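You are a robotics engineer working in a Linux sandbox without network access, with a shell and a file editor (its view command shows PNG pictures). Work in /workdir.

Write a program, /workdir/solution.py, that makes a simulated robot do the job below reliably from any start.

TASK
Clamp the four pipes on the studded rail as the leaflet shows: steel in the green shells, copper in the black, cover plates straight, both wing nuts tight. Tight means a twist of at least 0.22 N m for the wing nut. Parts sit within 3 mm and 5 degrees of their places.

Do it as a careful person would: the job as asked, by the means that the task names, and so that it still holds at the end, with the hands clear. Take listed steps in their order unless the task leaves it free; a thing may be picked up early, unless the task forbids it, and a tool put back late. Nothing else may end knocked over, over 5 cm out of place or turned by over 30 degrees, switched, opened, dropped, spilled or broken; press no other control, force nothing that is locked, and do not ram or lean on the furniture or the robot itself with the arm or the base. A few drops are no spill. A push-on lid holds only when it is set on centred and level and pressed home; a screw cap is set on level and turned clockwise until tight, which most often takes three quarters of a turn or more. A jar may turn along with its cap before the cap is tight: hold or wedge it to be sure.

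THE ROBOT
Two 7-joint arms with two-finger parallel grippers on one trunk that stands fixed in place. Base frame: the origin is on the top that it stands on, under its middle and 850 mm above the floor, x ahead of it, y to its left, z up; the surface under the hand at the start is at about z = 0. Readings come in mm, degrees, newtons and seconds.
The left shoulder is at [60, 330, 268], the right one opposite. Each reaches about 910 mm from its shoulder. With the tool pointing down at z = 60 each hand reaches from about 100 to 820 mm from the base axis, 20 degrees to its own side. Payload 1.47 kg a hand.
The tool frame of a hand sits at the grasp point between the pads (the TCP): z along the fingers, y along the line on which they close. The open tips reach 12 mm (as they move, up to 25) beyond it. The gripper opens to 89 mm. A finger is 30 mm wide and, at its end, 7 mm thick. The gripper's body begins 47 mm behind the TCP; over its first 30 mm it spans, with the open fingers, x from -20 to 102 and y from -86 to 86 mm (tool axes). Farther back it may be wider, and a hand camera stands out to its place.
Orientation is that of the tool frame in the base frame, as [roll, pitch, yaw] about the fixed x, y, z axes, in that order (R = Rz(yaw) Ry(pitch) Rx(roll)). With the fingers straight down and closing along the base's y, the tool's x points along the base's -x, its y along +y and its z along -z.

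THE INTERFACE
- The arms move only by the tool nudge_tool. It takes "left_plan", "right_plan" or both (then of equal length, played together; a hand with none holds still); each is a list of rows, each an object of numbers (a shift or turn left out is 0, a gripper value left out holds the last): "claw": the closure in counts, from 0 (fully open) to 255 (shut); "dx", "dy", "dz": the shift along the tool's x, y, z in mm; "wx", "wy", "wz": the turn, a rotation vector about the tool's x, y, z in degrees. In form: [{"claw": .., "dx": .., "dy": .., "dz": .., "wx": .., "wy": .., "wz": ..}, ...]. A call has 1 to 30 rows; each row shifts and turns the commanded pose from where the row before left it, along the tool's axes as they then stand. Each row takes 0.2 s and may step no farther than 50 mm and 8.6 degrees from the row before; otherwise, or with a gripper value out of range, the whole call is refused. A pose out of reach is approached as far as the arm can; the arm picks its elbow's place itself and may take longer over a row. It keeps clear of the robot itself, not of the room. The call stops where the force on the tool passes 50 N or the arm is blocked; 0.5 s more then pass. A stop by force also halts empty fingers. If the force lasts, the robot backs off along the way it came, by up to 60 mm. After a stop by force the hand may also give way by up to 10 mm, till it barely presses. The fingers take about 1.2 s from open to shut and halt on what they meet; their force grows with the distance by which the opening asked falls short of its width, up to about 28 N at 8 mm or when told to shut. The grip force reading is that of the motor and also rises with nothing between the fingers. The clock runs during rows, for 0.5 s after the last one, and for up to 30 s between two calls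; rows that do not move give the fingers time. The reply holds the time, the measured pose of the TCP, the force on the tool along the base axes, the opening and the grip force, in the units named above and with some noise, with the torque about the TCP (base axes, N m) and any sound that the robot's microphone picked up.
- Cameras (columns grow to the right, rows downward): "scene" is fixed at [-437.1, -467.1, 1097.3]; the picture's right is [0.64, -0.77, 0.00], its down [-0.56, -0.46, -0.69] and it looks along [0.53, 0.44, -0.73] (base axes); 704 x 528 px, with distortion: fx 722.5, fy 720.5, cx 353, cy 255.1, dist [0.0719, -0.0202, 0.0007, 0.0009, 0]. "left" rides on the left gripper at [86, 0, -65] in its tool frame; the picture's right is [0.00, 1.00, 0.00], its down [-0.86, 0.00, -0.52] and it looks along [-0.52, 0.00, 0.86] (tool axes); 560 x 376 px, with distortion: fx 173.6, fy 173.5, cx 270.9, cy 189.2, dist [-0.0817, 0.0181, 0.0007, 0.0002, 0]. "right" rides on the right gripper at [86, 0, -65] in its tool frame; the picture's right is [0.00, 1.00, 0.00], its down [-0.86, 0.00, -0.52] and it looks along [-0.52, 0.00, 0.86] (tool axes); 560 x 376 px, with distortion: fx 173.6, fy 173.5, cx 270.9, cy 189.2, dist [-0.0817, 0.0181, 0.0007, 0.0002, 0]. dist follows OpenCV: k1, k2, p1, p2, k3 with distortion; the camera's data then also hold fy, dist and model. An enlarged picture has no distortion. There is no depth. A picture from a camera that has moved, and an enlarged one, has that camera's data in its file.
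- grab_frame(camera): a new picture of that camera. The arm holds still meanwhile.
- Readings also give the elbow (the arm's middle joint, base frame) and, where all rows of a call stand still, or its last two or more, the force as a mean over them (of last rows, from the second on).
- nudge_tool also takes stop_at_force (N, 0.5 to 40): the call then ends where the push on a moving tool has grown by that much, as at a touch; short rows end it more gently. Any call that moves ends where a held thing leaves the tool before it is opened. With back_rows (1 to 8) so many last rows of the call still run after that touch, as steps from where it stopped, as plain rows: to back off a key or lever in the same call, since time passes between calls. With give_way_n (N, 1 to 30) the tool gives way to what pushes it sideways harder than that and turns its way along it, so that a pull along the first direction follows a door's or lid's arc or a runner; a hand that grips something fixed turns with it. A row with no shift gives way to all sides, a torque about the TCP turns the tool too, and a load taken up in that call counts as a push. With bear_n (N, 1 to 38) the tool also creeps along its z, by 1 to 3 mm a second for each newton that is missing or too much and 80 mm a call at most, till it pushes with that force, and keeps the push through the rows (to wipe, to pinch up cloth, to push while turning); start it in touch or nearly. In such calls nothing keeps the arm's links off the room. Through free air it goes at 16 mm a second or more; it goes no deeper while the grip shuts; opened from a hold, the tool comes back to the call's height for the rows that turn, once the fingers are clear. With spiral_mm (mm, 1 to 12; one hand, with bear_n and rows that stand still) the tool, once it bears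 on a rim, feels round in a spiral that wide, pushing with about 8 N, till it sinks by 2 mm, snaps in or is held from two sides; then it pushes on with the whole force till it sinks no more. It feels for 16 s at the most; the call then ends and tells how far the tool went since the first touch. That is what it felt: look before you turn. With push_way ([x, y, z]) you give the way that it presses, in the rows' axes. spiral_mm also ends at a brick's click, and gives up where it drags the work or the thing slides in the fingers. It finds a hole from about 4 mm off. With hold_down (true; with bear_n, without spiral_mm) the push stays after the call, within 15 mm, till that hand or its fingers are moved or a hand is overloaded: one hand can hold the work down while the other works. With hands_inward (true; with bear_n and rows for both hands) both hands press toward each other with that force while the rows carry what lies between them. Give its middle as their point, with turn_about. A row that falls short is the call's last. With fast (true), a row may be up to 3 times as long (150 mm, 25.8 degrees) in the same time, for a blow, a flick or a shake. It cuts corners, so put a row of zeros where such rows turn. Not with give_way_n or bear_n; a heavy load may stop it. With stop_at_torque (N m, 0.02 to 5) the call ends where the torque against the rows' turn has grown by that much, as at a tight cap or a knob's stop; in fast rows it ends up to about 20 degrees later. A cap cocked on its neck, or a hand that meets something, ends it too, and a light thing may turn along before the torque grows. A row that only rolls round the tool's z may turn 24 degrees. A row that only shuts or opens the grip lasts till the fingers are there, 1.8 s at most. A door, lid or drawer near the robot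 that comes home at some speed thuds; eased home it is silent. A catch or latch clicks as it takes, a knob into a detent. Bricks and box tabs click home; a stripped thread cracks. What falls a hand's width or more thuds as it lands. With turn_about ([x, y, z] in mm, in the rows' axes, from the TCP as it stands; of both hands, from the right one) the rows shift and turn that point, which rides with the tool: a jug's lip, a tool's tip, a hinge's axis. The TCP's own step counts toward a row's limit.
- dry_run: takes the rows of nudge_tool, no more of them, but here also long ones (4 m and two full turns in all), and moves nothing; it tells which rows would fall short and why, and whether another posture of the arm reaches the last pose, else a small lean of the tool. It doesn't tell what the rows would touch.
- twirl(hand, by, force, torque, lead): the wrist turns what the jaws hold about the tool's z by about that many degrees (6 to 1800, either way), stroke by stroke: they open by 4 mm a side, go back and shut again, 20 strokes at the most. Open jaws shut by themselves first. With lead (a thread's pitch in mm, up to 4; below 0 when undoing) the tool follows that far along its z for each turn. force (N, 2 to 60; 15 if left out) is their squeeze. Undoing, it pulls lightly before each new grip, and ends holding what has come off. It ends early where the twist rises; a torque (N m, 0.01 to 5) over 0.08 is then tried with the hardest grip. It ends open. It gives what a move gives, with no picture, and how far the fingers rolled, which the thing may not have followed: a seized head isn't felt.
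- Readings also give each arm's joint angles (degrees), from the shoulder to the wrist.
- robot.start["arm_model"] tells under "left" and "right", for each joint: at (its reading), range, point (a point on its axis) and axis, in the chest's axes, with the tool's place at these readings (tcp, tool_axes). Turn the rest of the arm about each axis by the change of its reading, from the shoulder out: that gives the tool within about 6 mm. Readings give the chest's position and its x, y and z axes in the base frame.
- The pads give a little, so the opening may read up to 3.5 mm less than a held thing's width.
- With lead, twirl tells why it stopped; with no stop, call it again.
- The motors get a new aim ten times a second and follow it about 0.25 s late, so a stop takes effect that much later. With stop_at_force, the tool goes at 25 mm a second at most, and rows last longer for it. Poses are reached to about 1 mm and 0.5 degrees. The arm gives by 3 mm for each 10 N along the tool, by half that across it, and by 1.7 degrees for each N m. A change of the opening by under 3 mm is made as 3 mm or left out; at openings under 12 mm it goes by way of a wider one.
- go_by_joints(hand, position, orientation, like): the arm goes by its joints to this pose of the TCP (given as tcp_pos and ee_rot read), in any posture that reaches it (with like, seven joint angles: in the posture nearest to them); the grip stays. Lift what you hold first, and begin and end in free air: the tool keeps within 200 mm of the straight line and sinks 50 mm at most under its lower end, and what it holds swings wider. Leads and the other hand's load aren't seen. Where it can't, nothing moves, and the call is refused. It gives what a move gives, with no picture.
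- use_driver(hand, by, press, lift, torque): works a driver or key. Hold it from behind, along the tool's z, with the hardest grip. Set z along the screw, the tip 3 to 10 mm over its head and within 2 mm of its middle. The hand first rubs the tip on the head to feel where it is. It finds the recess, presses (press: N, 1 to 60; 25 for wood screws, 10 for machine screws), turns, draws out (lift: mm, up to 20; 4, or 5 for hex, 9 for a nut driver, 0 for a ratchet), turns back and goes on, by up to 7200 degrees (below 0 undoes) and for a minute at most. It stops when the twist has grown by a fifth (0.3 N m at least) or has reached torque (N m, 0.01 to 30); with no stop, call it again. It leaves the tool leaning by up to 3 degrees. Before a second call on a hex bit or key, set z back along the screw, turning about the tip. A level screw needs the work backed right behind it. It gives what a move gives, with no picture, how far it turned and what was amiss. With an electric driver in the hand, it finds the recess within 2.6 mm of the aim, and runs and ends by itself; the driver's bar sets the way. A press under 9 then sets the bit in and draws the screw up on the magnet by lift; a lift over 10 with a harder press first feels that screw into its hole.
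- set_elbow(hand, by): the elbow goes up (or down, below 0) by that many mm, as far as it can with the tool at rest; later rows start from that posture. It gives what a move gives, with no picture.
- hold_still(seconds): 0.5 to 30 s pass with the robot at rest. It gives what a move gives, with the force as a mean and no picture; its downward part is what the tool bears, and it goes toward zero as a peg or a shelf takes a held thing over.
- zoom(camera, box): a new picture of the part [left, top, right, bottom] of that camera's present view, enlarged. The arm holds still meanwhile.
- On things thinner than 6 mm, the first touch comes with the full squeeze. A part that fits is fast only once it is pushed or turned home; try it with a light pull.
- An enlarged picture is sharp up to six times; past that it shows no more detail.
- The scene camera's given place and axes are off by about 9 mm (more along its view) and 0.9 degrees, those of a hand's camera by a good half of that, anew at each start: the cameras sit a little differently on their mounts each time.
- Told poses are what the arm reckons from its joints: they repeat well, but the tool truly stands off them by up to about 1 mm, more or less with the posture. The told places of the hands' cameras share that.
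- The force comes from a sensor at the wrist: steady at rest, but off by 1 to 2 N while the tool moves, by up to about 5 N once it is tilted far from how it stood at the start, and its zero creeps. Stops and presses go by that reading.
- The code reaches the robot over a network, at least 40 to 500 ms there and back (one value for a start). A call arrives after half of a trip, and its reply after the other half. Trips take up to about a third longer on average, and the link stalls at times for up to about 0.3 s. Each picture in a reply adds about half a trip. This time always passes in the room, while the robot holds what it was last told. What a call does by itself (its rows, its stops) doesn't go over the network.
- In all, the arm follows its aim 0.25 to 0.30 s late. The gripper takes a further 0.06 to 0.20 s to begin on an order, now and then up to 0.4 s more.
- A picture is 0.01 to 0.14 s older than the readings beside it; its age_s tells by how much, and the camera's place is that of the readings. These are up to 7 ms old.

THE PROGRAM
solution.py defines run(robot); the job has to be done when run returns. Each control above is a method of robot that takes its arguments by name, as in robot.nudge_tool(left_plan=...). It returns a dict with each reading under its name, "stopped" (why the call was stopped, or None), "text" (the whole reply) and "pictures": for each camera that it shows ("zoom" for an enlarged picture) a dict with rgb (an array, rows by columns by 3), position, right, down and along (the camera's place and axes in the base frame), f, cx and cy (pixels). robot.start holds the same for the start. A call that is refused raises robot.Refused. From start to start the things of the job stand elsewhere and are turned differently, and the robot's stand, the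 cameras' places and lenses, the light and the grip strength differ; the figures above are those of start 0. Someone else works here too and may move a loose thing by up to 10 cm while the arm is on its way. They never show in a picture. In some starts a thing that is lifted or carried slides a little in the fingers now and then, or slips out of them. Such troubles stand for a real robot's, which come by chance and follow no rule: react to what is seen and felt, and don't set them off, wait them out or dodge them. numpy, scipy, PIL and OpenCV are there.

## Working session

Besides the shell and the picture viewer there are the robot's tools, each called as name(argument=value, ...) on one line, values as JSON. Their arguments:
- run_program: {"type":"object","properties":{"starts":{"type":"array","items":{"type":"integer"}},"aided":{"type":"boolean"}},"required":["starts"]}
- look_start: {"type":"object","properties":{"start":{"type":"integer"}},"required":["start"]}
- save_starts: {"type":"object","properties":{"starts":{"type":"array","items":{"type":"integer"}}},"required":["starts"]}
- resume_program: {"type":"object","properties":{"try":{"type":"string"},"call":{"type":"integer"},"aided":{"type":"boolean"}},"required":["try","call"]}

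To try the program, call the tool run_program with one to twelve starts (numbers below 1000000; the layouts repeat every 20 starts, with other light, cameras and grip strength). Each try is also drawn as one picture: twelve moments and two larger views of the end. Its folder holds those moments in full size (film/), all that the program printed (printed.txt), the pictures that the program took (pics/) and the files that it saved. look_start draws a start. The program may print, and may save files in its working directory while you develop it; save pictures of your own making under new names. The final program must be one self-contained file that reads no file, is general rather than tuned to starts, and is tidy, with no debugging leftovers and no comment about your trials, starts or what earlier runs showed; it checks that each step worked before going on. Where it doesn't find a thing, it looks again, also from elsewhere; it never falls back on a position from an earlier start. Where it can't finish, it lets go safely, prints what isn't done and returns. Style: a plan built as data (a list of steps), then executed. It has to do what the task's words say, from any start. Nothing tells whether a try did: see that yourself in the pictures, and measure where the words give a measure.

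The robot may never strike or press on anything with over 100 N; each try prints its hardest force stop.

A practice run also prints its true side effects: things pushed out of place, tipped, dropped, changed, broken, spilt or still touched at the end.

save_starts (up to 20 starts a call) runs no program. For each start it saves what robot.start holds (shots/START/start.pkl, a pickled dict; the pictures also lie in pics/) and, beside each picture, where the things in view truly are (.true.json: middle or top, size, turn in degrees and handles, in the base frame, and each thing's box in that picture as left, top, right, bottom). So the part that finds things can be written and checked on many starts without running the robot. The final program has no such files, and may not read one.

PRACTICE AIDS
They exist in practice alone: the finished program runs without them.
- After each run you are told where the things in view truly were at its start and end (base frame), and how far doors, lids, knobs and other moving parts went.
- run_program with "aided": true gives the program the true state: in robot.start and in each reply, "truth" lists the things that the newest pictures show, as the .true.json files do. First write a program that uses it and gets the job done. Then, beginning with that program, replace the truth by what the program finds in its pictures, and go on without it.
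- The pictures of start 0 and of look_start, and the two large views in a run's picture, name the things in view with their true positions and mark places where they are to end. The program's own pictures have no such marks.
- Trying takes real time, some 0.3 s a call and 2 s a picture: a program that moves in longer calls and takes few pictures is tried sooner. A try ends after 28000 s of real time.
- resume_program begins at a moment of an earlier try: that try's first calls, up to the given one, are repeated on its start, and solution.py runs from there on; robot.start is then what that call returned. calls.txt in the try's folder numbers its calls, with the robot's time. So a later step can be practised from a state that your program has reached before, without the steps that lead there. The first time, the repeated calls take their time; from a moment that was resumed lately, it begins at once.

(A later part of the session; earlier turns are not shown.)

```bash
cd /workdir; ls; ls src dev; wc -l src/*.py; cat src/a_head.py src/b_arm.py
```

```text
dev
pics
runs
shots
solution.py
src
start0
v
dev:
arm1.py
cal1.py
cal2.py
cal3.py
cal4.py
cal5.py
cal6.py
cal7.py
cal8.py
dry.py
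f1.py
fake.py
geo1.py
geo2.py
geo3.py
geo4.py
hook.py
kin.py
lay.py
lib2.py
load.py
mk.sh
mont.py
p1.py
p2.py
p3.py
plan1.py
plib.py
r1.py
r2.py
r3.py
r4.py
show.py
t1.py
tmp.py
truth.py
vis.py

src:
a_head.py
b_arm.py
c_shapes.py
d_hand.py
e1_view.py
e2_fit.py
e3_find.py
e4_setup.py
f_choose.py
   80 src/a_head.py
  122 src/b_arm.py
  251 src/c_shapes.py
  244 src/d_hand.py
  164 src/e1_view.py
  152 src/e2_fit.py
  125 src/e3_find.py
   68 src/e4_setup.py
  129 src/f_choose.py
 1335 total
"""Clamps four pipes on the studded rail, in the order of the leaflet.

The hand cameras find every part by fitting its shape to the picture. Each grip and
each path is checked against a model of the bench before the arm moves, and each
placed part is measured before the next one is fetched. The job itself is PLAN, at
the end of the file. Lengths are in mm, angles in degrees, poses 4 x 4 matrices.
"""
import heapq
import itertools
from dataclasses import dataclass, field

import cv2
import numpy as np
from scipy.spatial.transform import Rotation


class Trouble(Exception):
    """A step did not go as it should."""


# ---------------------------------------------------------------- poses

def shift(x=0.0, y=0.0, z=0.0):
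    pose = np.eye(4)
    pose[:3, 3] = x, y, z
    return pose


def twist(six):
    """The pose given by a shift and a rotation vector."""
    pose = shift(*six[:3])
    pose[:3, :3] = cv2.Rodrigues(np.radians(np.array(six[3:], float)))[0]
    return pose


def turn(x=0.0, y=0.0, z=0.0):
    return twist([0, 0, 0, x, y, z])


def untwist(pose):
    return np.r_[pose[:3, 3], Rotation.from_matrix(pose[:3, :3]).as_rotvec(degrees=True)]


def inverse(pose):
    back = np.eye(4)
    back[:3, :3] = pose[:3, :3].T
    back[:3, 3] = -pose[:3, 3] @ pose[:3, :3]
    return back


def apply(pose, points):
    """Points carried by a pose, or by each of a stack of poses."""
    moved = np.asarray(points, float) @ np.swapaxes(pose[..., :3, :3], -1, -2)
    return moved + (pose[..., None, :3, 3] if pose.ndim > 2 else pose[:3, 3])


def apart(a, b):
    """The distance and the angle between two poses."""
    six = untwist(inverse(a) @ b)
    return np.linalg.norm(six[:3]), np.linalg.norm(six[3:])


def angle(a, b):
    return np.degrees(np.arccos(np.clip(np.dot(unit(a), unit(b)), -1, 1)))


def unit(vectors):
    vectors = np.asarray(vectors, float)
    return vectors / (np.linalg.norm(vectors, axis=-1, keepdims=True) + 1e-12)


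def aligning(a, b):
    """The smallest turn that takes direction a to direction b."""
    return turn(*unit(np.cross(a, b)) * angle(a, b))


UP = np.array([0.0, 0.0, 1.0])
DOWN = turn(y=180)      # the tool pointing down, its camera toward -x


# ---------------------------------------------------------------- room and robot as solids

def box(low, high, frame=np.eye(4)):
    """A solid as its middle's pose and its half sizes."""
    low, high = np.array(low, float), np.array(high, float)
    return frame @ shift(*(low + high) / 2), np.abs(high - low) / 2


def moved(frame, boxes):
    return [(frame @ pose, half) for pose, half in boxes]


def distance_to_boxes(points, boxes):
    """Each point's distance from the nearest box, below 0 inside one."""
    flat = points.reshape(-1, 3).astype(np.float32)
    nearest = np.full(len(flat), 1e3, np.float32)
    for pose, half in boxes:
        back = inverse(pose).astype(np.float32)
        over = np.abs(back[:3, :3] @ flat.T + back[:3, 3:]) - half.astype(np.float32)[:, None]
        outside = np.sqrt((np.maximum(over, 0) ** 2).sum(0))
        nearest = np.minimum(nearest, outside + np.minimum(over.max(0), 0))
    return nearest.reshape(points.shape[:-1])


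def distance_between_balls(a, a_radius, b, b_radius):
    """The least gap between two sets of balls, for each of a stack of postures."""
    square = (a ** 2).sum(-1)[..., :, None] + (b ** 2).sum(-1)[..., None, :] - 2 * a @ np.swapaxes(b, -1, -2)
    return (np.sqrt(np.maximum(square, 0)) - a_radius[:, None] - b_radius).min((-1, -2))


def finger_reach(gap):
    """How far the finger tips stand beyond the tool point at this opening."""
    return np.sqrt(55.0 ** 2 - (gap / 2 - 9) ** 2) - 30.0


def gripper_balls(gap):
    """The gripper as balls (x, y, z, radius) in the tool frame; all but the fingers have a margin."""
    y, z = gap / 2, finger_reach(gap)
    side = [(x, y + 3.3, z - back, 3.4) for x in np.linspace(-12.6, 12.6, 5) for back in (3.4, 10, 18, 27, 36)]
    side += [(x, y + out, z, 0) for x in (-15.5, 15.5) for out in (0, 6.6)]
    side += [(0, y + 7.5, z - 14, 6.5), (0, y + 9, z - 25, 7), (0, y + 12, z - 35, 9),
             (9, y + 11, z - 46, 12), (-9, y + 11, z - 46, 12), (0, y + 19, z - 52, 13),
             (0, y + 26, z - 63, 18), (0, y / 2 + 37, z / 2 - 77, 19),
             (0, 14, -69, 23), (0, 30, -69, 23), (0, 22, -92, 32), (0, 12, -118, 40)]
    side += [(x, 6, back, 12) for x in (78, 94) for back in (-62, -78)]
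    middle = [(0, 0, -69, 23), (0, 0, -150, 45), (70, 0, -95, 12), (55, 0, -110, 12), (40, 0, -125, 12)]
    return np.array(side + [(x, -y, z, r) for x, y, z, r in side] + middle)


# The right arm, stretched upward, as (link, x, y, z, radius) from its shoulder; the left is its mirror image.
ARM_BALLS = np.array([
    (0, 0, 0, -262, 62), (0, 0, 0, -200, 48), (0, 0, 0, -160, 48), (0, 0, 0, -120, 48), (1, 0, 0, -70, 50),
    (1, 0, 0, 0, 54), (1, 0, 40, 0, 50), (2, 0, 90, 0, 50), (2, 0, 95, 60, 48), (2, 0, 55, 120, 48),
    (2, 0, 0, 170, 48), (3, 0, 0, 240, 50), (3, 52, -20, 293, 50), (4, 52, -85, 293, 46), (4, 15, -85, 340, 44),
    (4, -25, -20, 385, 48), (4, -25, 0, 440, 44), (5, -25, 0, 490, 42), (5, -25, -35, 550, 42),
    (5, -25, -72, 600, 40), (5, -25, -72, 635, 40), (6, -25, -10, 635, 42), (6, -101, 0, 605, 42),
    (6, -101, 0, 650, 42), (6, -101, 0, 700, 42)], float)
MAST_BALLS = np.array([(-10 - 0.33 * h, 0, 120 + h, 32 + 0.02 * h) for h in range(0, 560, 35)]
                      + [(-140, y, 790, 90) for y in (-50, 50)] + [(0, 0, 35, 58)], float)
ROBOT_FEET = [box((-110, -32, 92), (75, 32, 120)),
              *[box((-r, -r, 0), (r, r, top), shift(x, y) @ turn(z=yaw))
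                for x, y, r, top in ((0, 0, 42, 90), (60, 330, 47, 12), (60, -330, 47, 12)) for yaw in (0, 30, 60)]]


class Chain:
    """An arm's kinematics, for many postures at once."""

    def __init__(self, model, chest, mirrored):
        self.limits = np.array(model['range']) - [(0, 0), (0, 0), (0, 0), (-30, 2), (0, 0), (0, 0), (-6, 6)]
        self.points, self.axes = apply(chest, model['point']), unit(model['axis']) @ chest[:3, :3].T
        tool = shift(*model['tcp'])
        tool[:3, :3] = Rotation.from_matrix(np.transpose(model['tool_axes'])).as_matrix()
        upright = self.links(-np.array([model['at']]))[0]
        self.points = np.array([apply(link, point) for link, point in zip(upright, self.points)])
        self.axes = np.array([link[:3, :3] @ axis for link, axis in zip(upright, self.axes)])
        self.tool_at_zero = upright[7] @ chest @ tool
        self.ball_link, self.ball_radius = ARM_BALLS[:, 0].astype(int), ARM_BALLS[:, 4]
        self.ball_centre = self.points[0] + ARM_BALLS[:, 1:4] * (1, -1 if mirrored else 1, 1)

    def links(self, joints):
        poses = np.tile(np.eye(4), (len(joints), 8, 1, 1))
        for i, (axis, point) in enumerate(zip(self.axes, self.points)):
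            cross, angles = np.cross(np.eye(3), axis), np.radians(joints[:, i])[:, None, None]
            step = poses[:, i + 1]
            step[:, :3, :3] += np.sin(angles) * cross + (1 - np.cos(angles)) * (cross @ cross)
            step[:, :3, 3] = point - step[:, :3, :3] @ point
            poses[:, i + 1] = poses[:, i] @ step
        return poses

    def tool(self, joints):
        return self.links(np.array([joints], float))[0, 7] @ self.tool_at_zero

    def balls(self, joints):
        """The arm's ball centres and the tool's poses."""
        links = self.links(joints)
        own = links[:, self.ball_link]
        return (own[..., :3, :3] @ self.ball_centre[..., None])[..., 0] + own[..., :3, 3], links[:, 7] @ self.tool_at_zero

    def solve(self, goal, seeds, rounds=30):
        """From each seed, the nearby posture that puts the tool at the goal, and whether there is one."""
        joints = np.array(seeds, float)
        for _ in range(rounds):
            links = self.links(joints)
            tool = links[:, 7] @ self.tool_at_zero
            spin = Rotation.from_matrix(goal[:3, :3] @ np.swapaxes(tool[:, :3, :3], 1, 2)).as_rotvec()
            error = np.c_[(goal[:3, 3] - tool[:, :3, 3]) / 300, spin]
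            size = np.linalg.norm(error, axis=1)
            if size.max() < 1e-4:
                break
            axes = (links[:, :7, :3, :3] @ self.axes[..., None])[..., 0]
            points = (links[:, :7, :3, :3] @ self.points[..., None])[..., 0] + links[:, :7, :3, 3]
            slopes = np.concatenate([np.cross(axes, tool[:, None, :3, 3] - points) / 300, axes], 2)
            damped = np.swapaxes(slopes, 1, 2) @ slopes + (1e-5 + 0.05 * size ** 2)[:, None, None] * np.eye(6)
            joints += np.degrees(slopes @ np.linalg.solve(damped, error[..., None]))[..., 0]
        middle = self.limits.mean(1)
        return (joints - middle + 180) % 360 - 180 + middle, size < 1e-3

    def slack(self, joints):
        """How far the joint nearest to its end is from it."""
        return np.minimum(joints - self.limits[:, 0], self.limits[:, 1] - joints).min(-1)
```

```bash
cd /workdir; cat src/c_shapes.py
```

```text
# ---------------------------------------------------------------- shapes

def arc(x, y, radius, first=0, last=360, count=25):
    angles = np.radians(np.linspace(first, last, count))[:count - (last - first == 360)]
    return list(np.c_[x + radius * np.cos(angles), y + radius * np.sin(angles)])


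def rectangle(x0, y0, x1, y1):
    return [(x0, y0), (x1, y0), (x1, y1), (x0, y1)]


class Prism:
    """An outline drawn out along its frame's z, from low to high."""
    CELL = 0.25

    def __init__(self, outline, low, high, frame=np.eye(4)):
        outline = np.array(outline, float)
        if cv2.contourArea(outline.astype(np.float32), True) < 0:
            outline = outline[::-1]
        self.outline, self.low, self.high, self.frame = outline, low, high, frame
        self.rings = [apply(frame, np.c_[outline, np.full(len(outline), z)]) for z in (low, high)]
        self.origin = outline.min(0) - 1
        self.mask = np.zeros(((np.ptp(outline, axis=0) + 2) / self.CELL).astype(int)[::-1], np.uint8)
        cv2.fillPoly(self.mask, [np.round((outline - self.origin) / self.CELL).astype(np.int32)], 1)

    def holds(self, points):
        local = apply(inverse(self.frame), points.reshape(-1, 3))
        cell = np.clip((local[:, :2] - self.origin) / self.CELL + 0.5, 0, np.array(self.mask.shape[::-1]) - 1).astype(int)
        within = (self.mask[cell[:, 1], cell[:, 0]] > 0) & (local[:, 2] > self.low) & (local[:, 2] < self.high)
        return within.reshape(points.shape[:-1])

    def edges(self):
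        """Each edge as its ends, the normals of the two faces that meet there, and whether it is sharp."""
        (lower, upper), axis = self.rings, self.frame[:3, 2]
        sides = unit(np.cross(np.roll(lower, -1, 0) - lower, axis))
        for i, side in enumerate(sides):
            following = (i + 1) % len(sides)
            yield lower[i], lower[following], side, -axis, True
            yield upper[i], upper[following], side, axis, True
            yield lower[i], upper[i], side, sides[i - 1], angle(side, sides[i - 1]) > 50


class Shape:
    """Prisms put together, and further edges on them."""

    def __init__(self, prisms, edges=(), spacing=1.5):
        self.prisms, self.spacing = prisms, spacing
        samples = []
        for a, b, first, second, sharp in [edge for prism in prisms for edge in prism.edges()] + list(edges):
            count = max(1, round(np.linalg.norm(b - a) / spacing))
            samples += [np.r_[a + (b - a) * (i + 0.5) / count, unit(b - a), first, second, sharp] for i in range(count)]
        samples = np.array(samples, float)
        samples = samples[~self.holds(samples[:, :3] + 0.5 * unit(samples[:, 6:9] + samples[:, 9:12]))]
        self.points, self.ways, self.first, self.second = np.split(samples[:, :12], 4, 1)
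        self.sharp = samples[:, 12] > 0
        self.corners = np.vstack([ring for prism in prisms for ring in prism.rings] or [self.points])
        self.half = np.abs(self.corners).max(0)

    def holds(self, points):
        return np.any([np.zeros(points.shape[:-1], bool)] + [prism.holds(points) for prism in self.prisms], 0)


def mark(outline, z, facing, closed=True):
    """The edges of an outline on a level face that looks up (1) or down (-1)."""
    line = np.array([(x, y, z) for x, y in outline + outline[:closed]], float)
    return [(a, b, facing * UP, facing * UP, True) for a, b in zip(line, line[1:])]


def bore(radius, half_depth, middle=0.0):
    """The two mouths of a hole along z."""
    return [edge for side in (1, -1) for edge in mark(arc(0, 0, radius, count=17), middle + side * half_depth, side)]


UPRIGHT = turn(x=90)    # the frame of an outline in x and z


def shell_shape(length, height, groove_x, groove_radius):
    top = height / 2
    rim = np.degrees(np.arcsin(0.5 / groove_radius))
    grooves = [p for x in (groove_x, -groove_x) for p in arc(x, top + 0.5, groove_radius, -rim, rim - 180, 13)]
    outline = [(-length / 2, top), (-length / 2, -top), (length / 2, -top), (length / 2, top)] + grooves
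    return Shape([Prism(outline, -15, 15, UPRIGHT)], bore(5.2, top))


def nut_shape():
    wing = np.array([(7.3, 1.3), (12, 2.6), (19.5, 10.3), (20.4, 12.8), (19.8, 17.5), (18.5, 20), (16, 20.9),
                     (12.2, 20), (11, 18.8), (7.3, 10.5)]) - (0, 10.45)
    return Shape([Prism(arc(0, 0, 8), -10.45, 0.05)] + [Prism(wing * (side, 1), -1.9, 1.9, UPRIGHT) for side in (1, -1)],
                 bore(4.1, 5.25, -5.2), spacing=1.0)


# ---------------------------------------------------------------- parts and the ways to hold them

@dataclass(eq=False)
class Grip:
    pose: np.ndarray        # the tool in the part's frame
    width: float
    cost: float
    final: bool             # whether the part may be mounted in this grip


def list_grips(shape, axis, width, headings, offsets, depths, final=True):
    """The grips that close along one of the shape's axes, without meeting anything wider."""
    closing = np.eye(3)[axis]
    others = np.delete(np.arange(3), axis)
    grid = np.zeros((1, 3))
    for other in others:
        steps = np.arange(-shape.half[other] + 0.25, shape.half[other], 0.5 if shape.half[other] < 25 else 1.0)
        grid = (grid[:, None] + np.outer(steps, np.eye(3)[other])).reshape(-1, 3)
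    faces = [grid[shape.holds(grid + side * closing * (width / 2 - 0.3))] for side in (1, -1)]
    wider = grid[shape.holds(grid + closing * (width / 2 + 1)) | shape.holds(grid - closing * (width / 2 + 1))]
    for heading, offset, depth in itertools.product(headings, offsets, depths):
        along = twist([0, 0, 0, *closing * heading])[:3, :3] @ -np.eye(3)[others[1]]
        across = np.cross(closing, along)
        under = [face[np.abs(face @ across - offset) < 15] for face in faces]
        if min(map(len, under)) == 0:
            continue
        tip = max((face @ along).min() for face in under) + depth
        held = min((face[face @ along < tip] for face in under), key=len)
        if ((np.abs(wider @ across - offset) < 17) & (wider @ along < tip + 1)).any() or tip - (grid @ along).min() > 55:
            continue
        bite = np.minimum(tip - held @ along, 16 - np.abs(held @ across - offset))
        cost = 8 / min(bite.max(), 7.5) + 4 / (np.ptp(held @ across) + 4) + np.linalg.norm(held.mean(0)) / 20 + abs(offset) / 20
        for side in (1, -1):
            pose = shift(*offset * across + (tip - finger_reach(width)) * along)
            pose[:3, :3] = np.transpose([side * across, side * closing, along])
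            yield Grip(pose, width, cost + 0.4 * (width > 50) + (width > 75), final)


@dataclass(eq=False)
class Kind:
    name: str
    colour: str
    shape: Shape
    grips: list
    rests: list             # the turns in which it can lie
    twins: list             # the turns that leave it as it was
    count: int = 2
    homes: tuple = ()       # where the board has places for it
    round: bool = False
    solids: list = None
    grain: float = 2.0      # the mesh of the coarse search
    trials: int = 5         # how many of its best matches are fitted closely
    least: float = 0.3      # the least quality of a true fit

    def __post_init__(self):
        half = self.shape.half
        self.yaw_step = 180 / np.ceil(0.9 * half[0] / self.grain)
        self.solids = self.solids or [box(-half, half)]
        radius = max(half.min(), 6.0)
        spans = np.maximum(half - radius, 0)
        places = [np.linspace(-span, span, int(np.ceil(1.5 * span / radius)) + 1) for span in spans]
        self.balls = np.array([(*centre, radius * 1.2) for centre in itertools.product(*places)])


ALL_ROUND, HALF_TURN = range(0, 360, 15), [np.eye(4), turn(z=180)]


def shell_kind(colour, *sizes):
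    shape = shell_shape(*sizes)
    grips = [grip for axis in range(3) for grip in list_grips(
        shape, axis, 2 * shape.half[axis], ALL_ROUND, (0, 10, -10, 22, -22), (5.2, 6.6, 9, 12, 17))]
    return Kind(colour + ' shell', colour, shape, grips, [np.eye(4), turn(x=180), turn(x=90), turn(y=90)], HALF_TURN, 4)


def pipe_kind(metal, diameter, slots):
    radius = diameter / 2
    ring = [np.array([0, *point]) for point in arc(0, 0, radius)]
    caps = [(a + (x, 0, 0), b + (x, 0, 0), unit(a + b), unit(a + b), True) for a, b in zip(ring, ring[1:] + ring[:1]) for x in (-108, 108)]
    shape = Shape([Prism(arc(0, 0, radius), -110, 110, turn(y=90))], caps, spacing=2.5)
    grips = list(list_grips(shape, 1, diameter, (0, 15, -15, 30, -30), (0, 15, -15, 30, -30), (8, 10)))
    half = np.array([110, radius * 0.95, radius * 0.35])
    return Kind(metal + ' pipe', metal, shape, grips, [np.eye(4)], HALF_TURN, homes=[(55, y, 20 + radius) for y in slots],
                round=True, solids=[box(-half, half, turn(x=roll)) for roll in range(0, 180, 45)], least=0.2)


def plate_kind():
    shape = Shape([Prism(rectangle(-33, -15, 33, 15), -2.5, 2.5)], bore(4.5, 2.5))
    grips = [grip for axis in (0, 1) for grip in list_grips(shape, axis, 2 * shape.half[axis], (0, 180), (0, 10, -10), (3.7, 4.6))]
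    return Kind('cover plate', 'steel', shape, grips, [np.eye(4)], HALF_TURN + [turn(x=180), turn(y=180)],
                homes=[(155, -265, 23), (155, -330, 23)], least=0.4)


def nut_kind():
    shape = nut_shape()
    by_tips = list(list_grips(shape, 0, 40.4, ALL_ROUND, (0, 7, -7, 10, -10), (6, 7.5, 8.7), final=False))
    grips = [*by_tips, *list_grips(shape, 1, 3.8, (0,), (0,), (9,)),
             *list_grips(shape, 2, 20.9, ALL_ROUND, (0, 6, -6), (6, 8, 12), final=False)]
    rests = [np.eye(4), turn(x=180), turn(x=120)] + [turn(y=roll) @ turn(x=90) for roll in (0, 17, -17)]
    return Kind('wing nut', 'brass', shape, grips, rests, HALF_TURN, grain=1.2, trials=8)


GREEN, BLACK = shell_kind('green', 82, 18, 24, 12.7), shell_kind('black', 68, 14.5, 20, 9.2)
STEEL, COPPER = pipe_kind('steel', 25, (245, 301)), pipe_kind('copper', 18, (354, 404))
PLATE, NUT = plate_kind(), nut_kind()


@dataclass(eq=False)
class Part:
    kind: Kind
    pose: np.ndarray
    placed: bool = False

    def solids(self):
        return moved(self.pose, self.kind.solids)


# ---------------------------------------------------------------- the fixture, seen from the middle of the rail's foot

STUD_Y, STUD_TIP, BOARD_TOP, SEAT = 62.5, 196.0, 12.0, 116.0
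TABLE = box((-1000, -2000, -100), (2000, 2000, 0))
BOARD = box((-105, -425, 0), (285, 417, BOARD_TOP))
BOARD_SHAPE = Shape([Prism(rectangle(-105, -425, 285, 417), 0, BOARD_TOP)], spacing=6)
BLOCKS = [box((130, y - 12, 0), (180, y + 12, 21)) for y in (-265, -330)]
SUPPORTS = [BOARD, *BLOCKS, box((-27, 232, 0), (137, 414, 20))]
SPOTS = [(x, y, BOARD_TOP) for x, y in ((190, -340), (-20, -330), (-30, -150), (-110, 20), (72, 0), (55, 325), (-130, 200), (70, -500))]


def rail_shape():
    """The rail's top, with its middle at the height of the seats."""
    studs = [Prism(arc(0, y, 4), 0, STUD_TIP - SEAT) for y in (-STUD_Y, STUD_Y)]
    plates = [Prism(rectangle(-42, y - 20, 42, y + 20), -3, 0) for y in (-STUD_Y, STUD_Y)]
    marks = mark(arc(0, 0, 9.5), -3, 1)
    for side in (1, -1):
        marks += mark([(-7, 40 * side), (-7, 27 * side), (7, 27 * side), (7, 40 * side)], -3, 1, closed=False)
        marks += mark([(-40, 100 * side), (40, 100 * side)], -3, 1, closed=False)
    return Shape(studs + plates, marks)


def finger_shape(gap):
    """The outer edges of the fingers' ends as the hand's camera sees them, in the tool's frame."""
    x, y, z = np.eye(3)
    edges = [((16, 6.63, -5), (16, 6.63, -28), x, y), ((16, 2.5, -3.35), (16, 6, -3.35), x, z),
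             ((10, 0.4, -1.15), (-10, 0.4, -1.15), -y, z), ((-16.15, 0.4, -5), (-16.15, 0.4, -23), -y, -x),
             ((5.1, 13.5, -11), (5.1, 13.5, -28), x, y), ((5.1, 9.5, -9.5), (5.1, 12.5, -9.5), x, z)]
    tip = np.array([0.75, gap / 2, finger_reach(gap)])
    return Shape([], [((tip + a) * side, (tip + b) * side, first * side, second * side, False)
                      for a, b, first, second in edges for side in ((1, 1, 1), (1, -1, 1))], spacing=0.6)


RAIL = rail_shape()
RAIL_SOLIDS = [box((-50, -100, 0), (50, 100, SEAT)), *[box((-4, y - 4, SEAT), (4, y + 4, STUD_TIP)) for y in (-STUD_Y, STUD_Y)],
               *[box((-30, y - 20, SEAT), (30, y + 20, 121)) for y in (-STUD_Y, STUD_Y)]]
FLAT_FIXTURE = [BOARD, *BLOCKS, *[box((x - 12, 222, 0), (x + 12, 424, 40)) for x in (-15, 125)]]
TALL_FIXTURE = [
    *[box((95, y - 7, 0), (285, y + 7, 66)) for y in (-198, 198)], box((95, -210, 62), (285, 210, 74)),
    box((0, -212, -14), (302, 212, 1), shift(96, 0, 73) @ turn(y=-60)), box((170, -210, 62), (285, 210, 170)),
    box((305, -900, 0), (450, 900, 105)), box((-150, -900, 0), (450, -525, 70)), box((-150, -900, 0), (450, -640, 260)),
    box((-150, 490, 0), (450, 900, 80)), box((50, 540, 0), (450, 900, 260)), box((450, -1500, 0), (600, 1500, 1500))]
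UNSEEN = [box((150, -900, 0), (900, 900, 210)), box((440, -900, 0), (900, 900, 335))]      # kept clear of until the board is found
```

```bash
cd /workdir; cat src/d_hand.py
```

```text
# ---------------------------------------------------------------- arms

GAPS, CLAWS = [0, 4, 7.9, 18.8, 30, 37, 54.1, 71.9, 88.8], [255, 245, 230, 200, 170, 150, 100, 50, 0]
WIDE_OPEN = GAPS[-1]
JOINT_WEIGHTS = np.array([1.0, 1.0, 0.8, 0.8, 0.6, 0.6, 0.35])
USUAL_POSTURE = np.array([0.0, -20.0, 0.0, 120.0, 0.0, 80.0, 0.0])
SCATTER = np.random.default_rng(0).normal(0, 1, (32, 7))
PARKED = np.array([56.0, -36.0, -50.0, 98.0, -27.0, 105.0, 0.0])
FIXED_BY_HABIT = np.array([0.2, 0.4, 0.4, 0.2, 0.5, 0.3, 0.0])


def between(a, b, count):
    """Poses on the straight way from a to b, without a itself."""
    six = untwist(inverse(a) @ b)
    return [a @ twist(six * (i + 1) / count) for i in range(count)]


class Cell:
    """The robot and what it knows of the bench."""

    def __init__(self, robot):
        self.robot, self.reading = robot, robot.start
        self.random = np.random.default_rng(0)
        self.board, self.rail, self.parts = None, None, []
        self.hands = [Hand(self, side) for side in ('right', 'left')]

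    def call(self, control, **arguments):
        try:
            reply = getattr(self.robot, control)(**arguments)
        except self.robot.Refused as refusal:
            raise Trouble(f'{control} was refused: {refusal}') from refusal
        if 'left_tcp_pos' in reply:
            self.reading = reply
        return reply

    def count(self, kind):
        return sum(part.kind is kind for part in self.parts)

    def screens(self, without=None):
        """What may hide a part: the tall things on the bench, and the parts that are not carried."""
        if self.board is None:
            return ROBOT_FEET + UNSEEN
        absent = [without] + [hand.load for hand in self.hands]
        return (ROBOT_FEET + moved(self.board, TALL_FIXTURE) + moved(self.rail, RAIL_SOLIDS)
                + [solid for part in self.parts if part not in absent for solid in part.solids()])

    def solids(self, without=None):
        """All that stands on the bench."""
        return [TABLE] + ([] if self.board is None else moved(self.board, FLAT_FIXTURE)) + self.screens(without)

    def robot_solids(self):
        """The mast and the arms up to their wrists, roughly."""
        balls = [np.c_[hand.chain.balls(hand.joints[None])[0][0], hand.chain.ball_radius][:-5] for hand in self.hands]
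        return [(shift(*ball[:3]), np.full(3, 0.85 * ball[3])) for ball in np.vstack([*balls, MAST_BALLS])]

    def ground(self, points):
        """The height of what lies under each point."""
        local = apply(inverse(self.board), points)[..., :2]
        return np.max([(pose[2, 3] + half[2]) * (np.abs(local - pose[:2, 3]) < half[:2] - 2).all(-1) for pose, half in SUPPORTS], 0)


class Hand:
    """An arm with its gripper."""

    def __init__(self, cell, side):
        self.cell, self.side = cell, side
        start = cell.robot.start
        self.chain = Chain(start['arm_model'][side], shift(*start['chest position']), side == 'left')
        self.aim, self.camera = self.pose, CAMERA
        self.load, self.load_pose = None, None      # the part in the fingers, and its pose in the tool's frame

    def read(self, name):
        return np.array(self.cell.reading[f'{self.side}_{name}'], float)

    @property
    def pose(self):
        pose = shift(*self.read('tcp_pos'))
        pose[:3, :3] = Rotation.from_euler('xyz', self.read('ee_rot'), degrees=True).as_matrix()
        return pose

    @property
    def joints(self):
        return self.read('joint angles')

    @property
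    def gap(self):
        return float(self.read('finger_gap'))

    @property
    def other(self):
        return next(hand for hand in self.cell.hands if hand is not self)

    def body(self):
        """The gripper and its load as balls in the tool's frame."""
        balls = gripper_balls(self.gap)
        if self.load:
            carried = self.load.kind.balls
            balls = np.vstack([balls, np.c_[apply(self.load_pose, carried[:, :3]), carried[:, 3]]])
        return balls

    def balls(self, joints, body):
        """The arm and a body on its tool, for each posture, as centres and radii."""
        arm, tools = self.chain.balls(joints)
        return np.concatenate([arm, apply(tools, body[:, :3])], 1), np.r_[self.chain.ball_radius, body[:, 3]]

    def room(self, joints, body, other_joints=PARKED):
        """For each posture, how far the arm is from the bench, the mast, the other arm and itself."""
        centres, radii = self.balls(joints, body)
        its_centres, its_radii = self.other.balls(other_joints[None], self.other.body())
        link = np.r_[self.chain.ball_link, np.full(len(body), 7)]
        moving, far, near = link > 1, link > 4, link < 3
        return np.min([(distance_to_boxes(centres[:, moving], self.cell.solids()) - radii[moving]).min(1),
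                       distance_between_balls(centres, radii, its_centres[0], its_radii + 12),
                       distance_between_balls(centres[:, moving], radii[moving], MAST_BALLS[:, :3], MAST_BALLS[:, 3]),
                       distance_between_balls(centres[:, far], radii[far], centres[:, near], radii[near])], 0)

    def postures(self, poses, body, margin=0.0, like=PARKED):
        """Costs and postures at the first pose from which the tool can go on through the others, best first."""
        seeds = np.vstack([like, self.joints, self.joints + 30 * SCATTER[:10], USUAL_POSTURE + 45 * SCATTER])
        first, able = self.chain.solve(poses[0], seeds)
        first = joints = first[able & (self.chain.slack(first) > 8)]
        worst = np.full(len(first), 40.0)
        for pose in poses:
            if not len(first):
                return []
            following, able = self.chain.solve(pose, joints)
            room = self.room(following, body) - margin
            slack = self.chain.slack(following) - 8
            able &= (np.abs(following - joints).max(1) < 60) & (slack > 0) & (room > 0)
            first, joints, worst = first[able], following[able], np.minimum(worst, np.minimum(room, 2 * slack))[able]
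        cost = (np.linalg.norm((first - self.joints) * JOINT_WEIGHTS, axis=1) / 2 + 1200 / (worst + 5)
                + np.linalg.norm((first - USUAL_POSTURE) * FIXED_BY_HABIT, axis=1))
        return [(cost[i], first[i]) for i in np.argsort(cost)]

    def route(self, goal, margin=18.0):
        """Postures that lead to the goal along free, straight ways in the joints; None if none is found."""
        body, nodes, known = self.body(), [self.joints, goal], {}
        ends = np.minimum(self.room(np.array(nodes), body, self.other.joints) - 1, margin)
        end_points = self.chain.balls(np.array(nodes))[1][:, :3, 3]

        def free(joints):
            away = np.linalg.norm(self.chain.balls(joints)[1][:, None, :3, 3] - end_points, axis=2)
            return self.room(joints, body, self.other.joints) > np.minimum((ends + 0.15 * away).min(1), margin)

        def way_is_free(i, j):
            if (i, j) not in known:
                count = int(np.abs((nodes[i] - nodes[j]) * JOINT_WEIGHTS).max() / 1.5) + 3
                known[i, j] = known[j, i] = free(np.linspace(nodes[i], nodes[j], count)).all()
            return known[i, j]

        for spread in (None, 0, 15, 30, 45):
            if spread is not None:
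                extra = self.way_points(nodes[0], goal, spread)
                nodes += list(extra[free(extra)]) if len(extra) else []
            lengths = np.linalg.norm((np.array(nodes)[:, None] - np.array(nodes)) * JOINT_WEIGHTS, axis=2) + 15
            queue, reached = [(0.0, 0.0, [0])], set()
            while queue:
                _, length, path = heapq.heappop(queue)
                if path[-1] in reached or (len(path) > 1 and not way_is_free(*path[-2:])):
                    continue
                if path[-1] == 1:
                    return [nodes[i] for i in path]
                reached.add(path[-1])
                for i in set(range(len(nodes))) - reached:
                    total = length + lengths[path[-1], i]
                    heapq.heappush(queue, (total + lengths[i, 1] * (i != 1), total, path + [i]))
        return None

    def way_points(self, start, goal, spread):
        """Postures between two others, with the tool raised, scattered by so many degrees."""
        found = []
        for share, rise in itertools.product((0, 0.33, 0.67, 1), (70, 160, 280)):
            seed = start + share * (goal - start) + self.cell.random.normal(0, spread, 7)
            joints, able = self.chain.solve(shift(z=rise) @ self.chain.tool(seed), [seed])
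            found += list(joints[able & (self.chain.slack(joints) > 8)])
        return np.array(found)

    def travel(self, poses, like=PARKED):
        """Goes through free air to the first pose, in a posture that suits the others too."""
        self.other.park()
        self.go_to([joints for _, joints in self.postures(poses, gripper_balls(self.gap), like=like)[:4]])

    def park(self):
        if np.abs(self.joints - PARKED).max() > 10:
            self.go_to([PARKED])

    def go_to(self, postures):
        """Takes up the first of these postures to which there is a free way."""
        way = next(filter(None, map(self.route, postures)), None)
        if way is None:
            raise Trouble(f'the {self.side} arm finds no free way')
        for start, end in zip(way, way[1:]):
            self.swing(start, end)

    def swing(self, start, end):
        """Goes straight in the joints, in stages that keep the tool near its own straight line."""
        points = self.chain.balls(np.linspace(start, end, 9))[1][:, :3, 3]
        bulge = np.linalg.norm(points - np.linspace(points[0], points[-1], 9), axis=1).max()
        if bulge > 120 or points[:, 2].min() < points[[0, -1], 2].min() - 30:
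            self.swing(start, (start + end) / 2)
            self.swing((start + end) / 2, end)
            return
        self.aim = self.chain.tool(end)
        reply = self.cell.call('go_by_joints', hand=self.side, position=self.aim[:3, 3].tolist(), like=end.tolist(),
                               orientation=Rotation.from_matrix(self.aim[:3, :3]).as_euler('xyz', degrees=True).tolist())
        self.arrive(reply)

    def arrive(self, reply):
        distance, degrees = apart(self.aim, self.pose)
        if reply['stopped'] or distance > 4 or degrees > 3:
            self.aim = self.pose
            raise Trouble(f'the {self.side} arm did not get there: {reply["stopped"] or "it fell short"}')

    def nudge(self, rows, **options):
        return self.cell.call('nudge_tool', **{f'{self.side}_plan': rows}, **options)

    def rows(self, goal, step):
        distance, degrees = apart(self.aim, goal)
        poses = [self.aim] + between(self.aim, goal, int(np.clip(max(distance / step, degrees / 7), 0, 29)) + 1)
        return [dict(zip(('dx', 'dy', 'dz', 'wx', 'wy', 'wz'), untwist(inverse(a) @ b).tolist())) for a, b in zip(poses, poses[1:])]

    def glide(self, goal, step=25.0):
        """Goes straight to a pose."""
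        rows, self.aim = self.rows(goal, step), goal
        self.arrive(self.nudge(rows))

    def feel(self, goal, force=4.0, step=4.0):
        """Goes slowly toward a pose, and tells whether a touch ended the way."""
        touched = bool(self.nudge(self.rows(goal, step), stop_at_force=force)['stopped'])
        self.aim = self.pose if touched else goal
        return touched

    def press(self, way, force, rows=3, **options):
        """Bears along a direction of the base frame."""
        self.nudge([{}] * rows, bear_n=force, push_way=(way @ self.aim[:3, :3]).tolist(), **options)
        self.aim = self.pose

    def open(self, gap):
        if abs(gap - self.gap) > 2:
            self.nudge([{'claw': round(float(np.interp(gap, GAPS, CLAWS)))}])

    def shut(self):
        self.nudge([{'claw': 255}])
```

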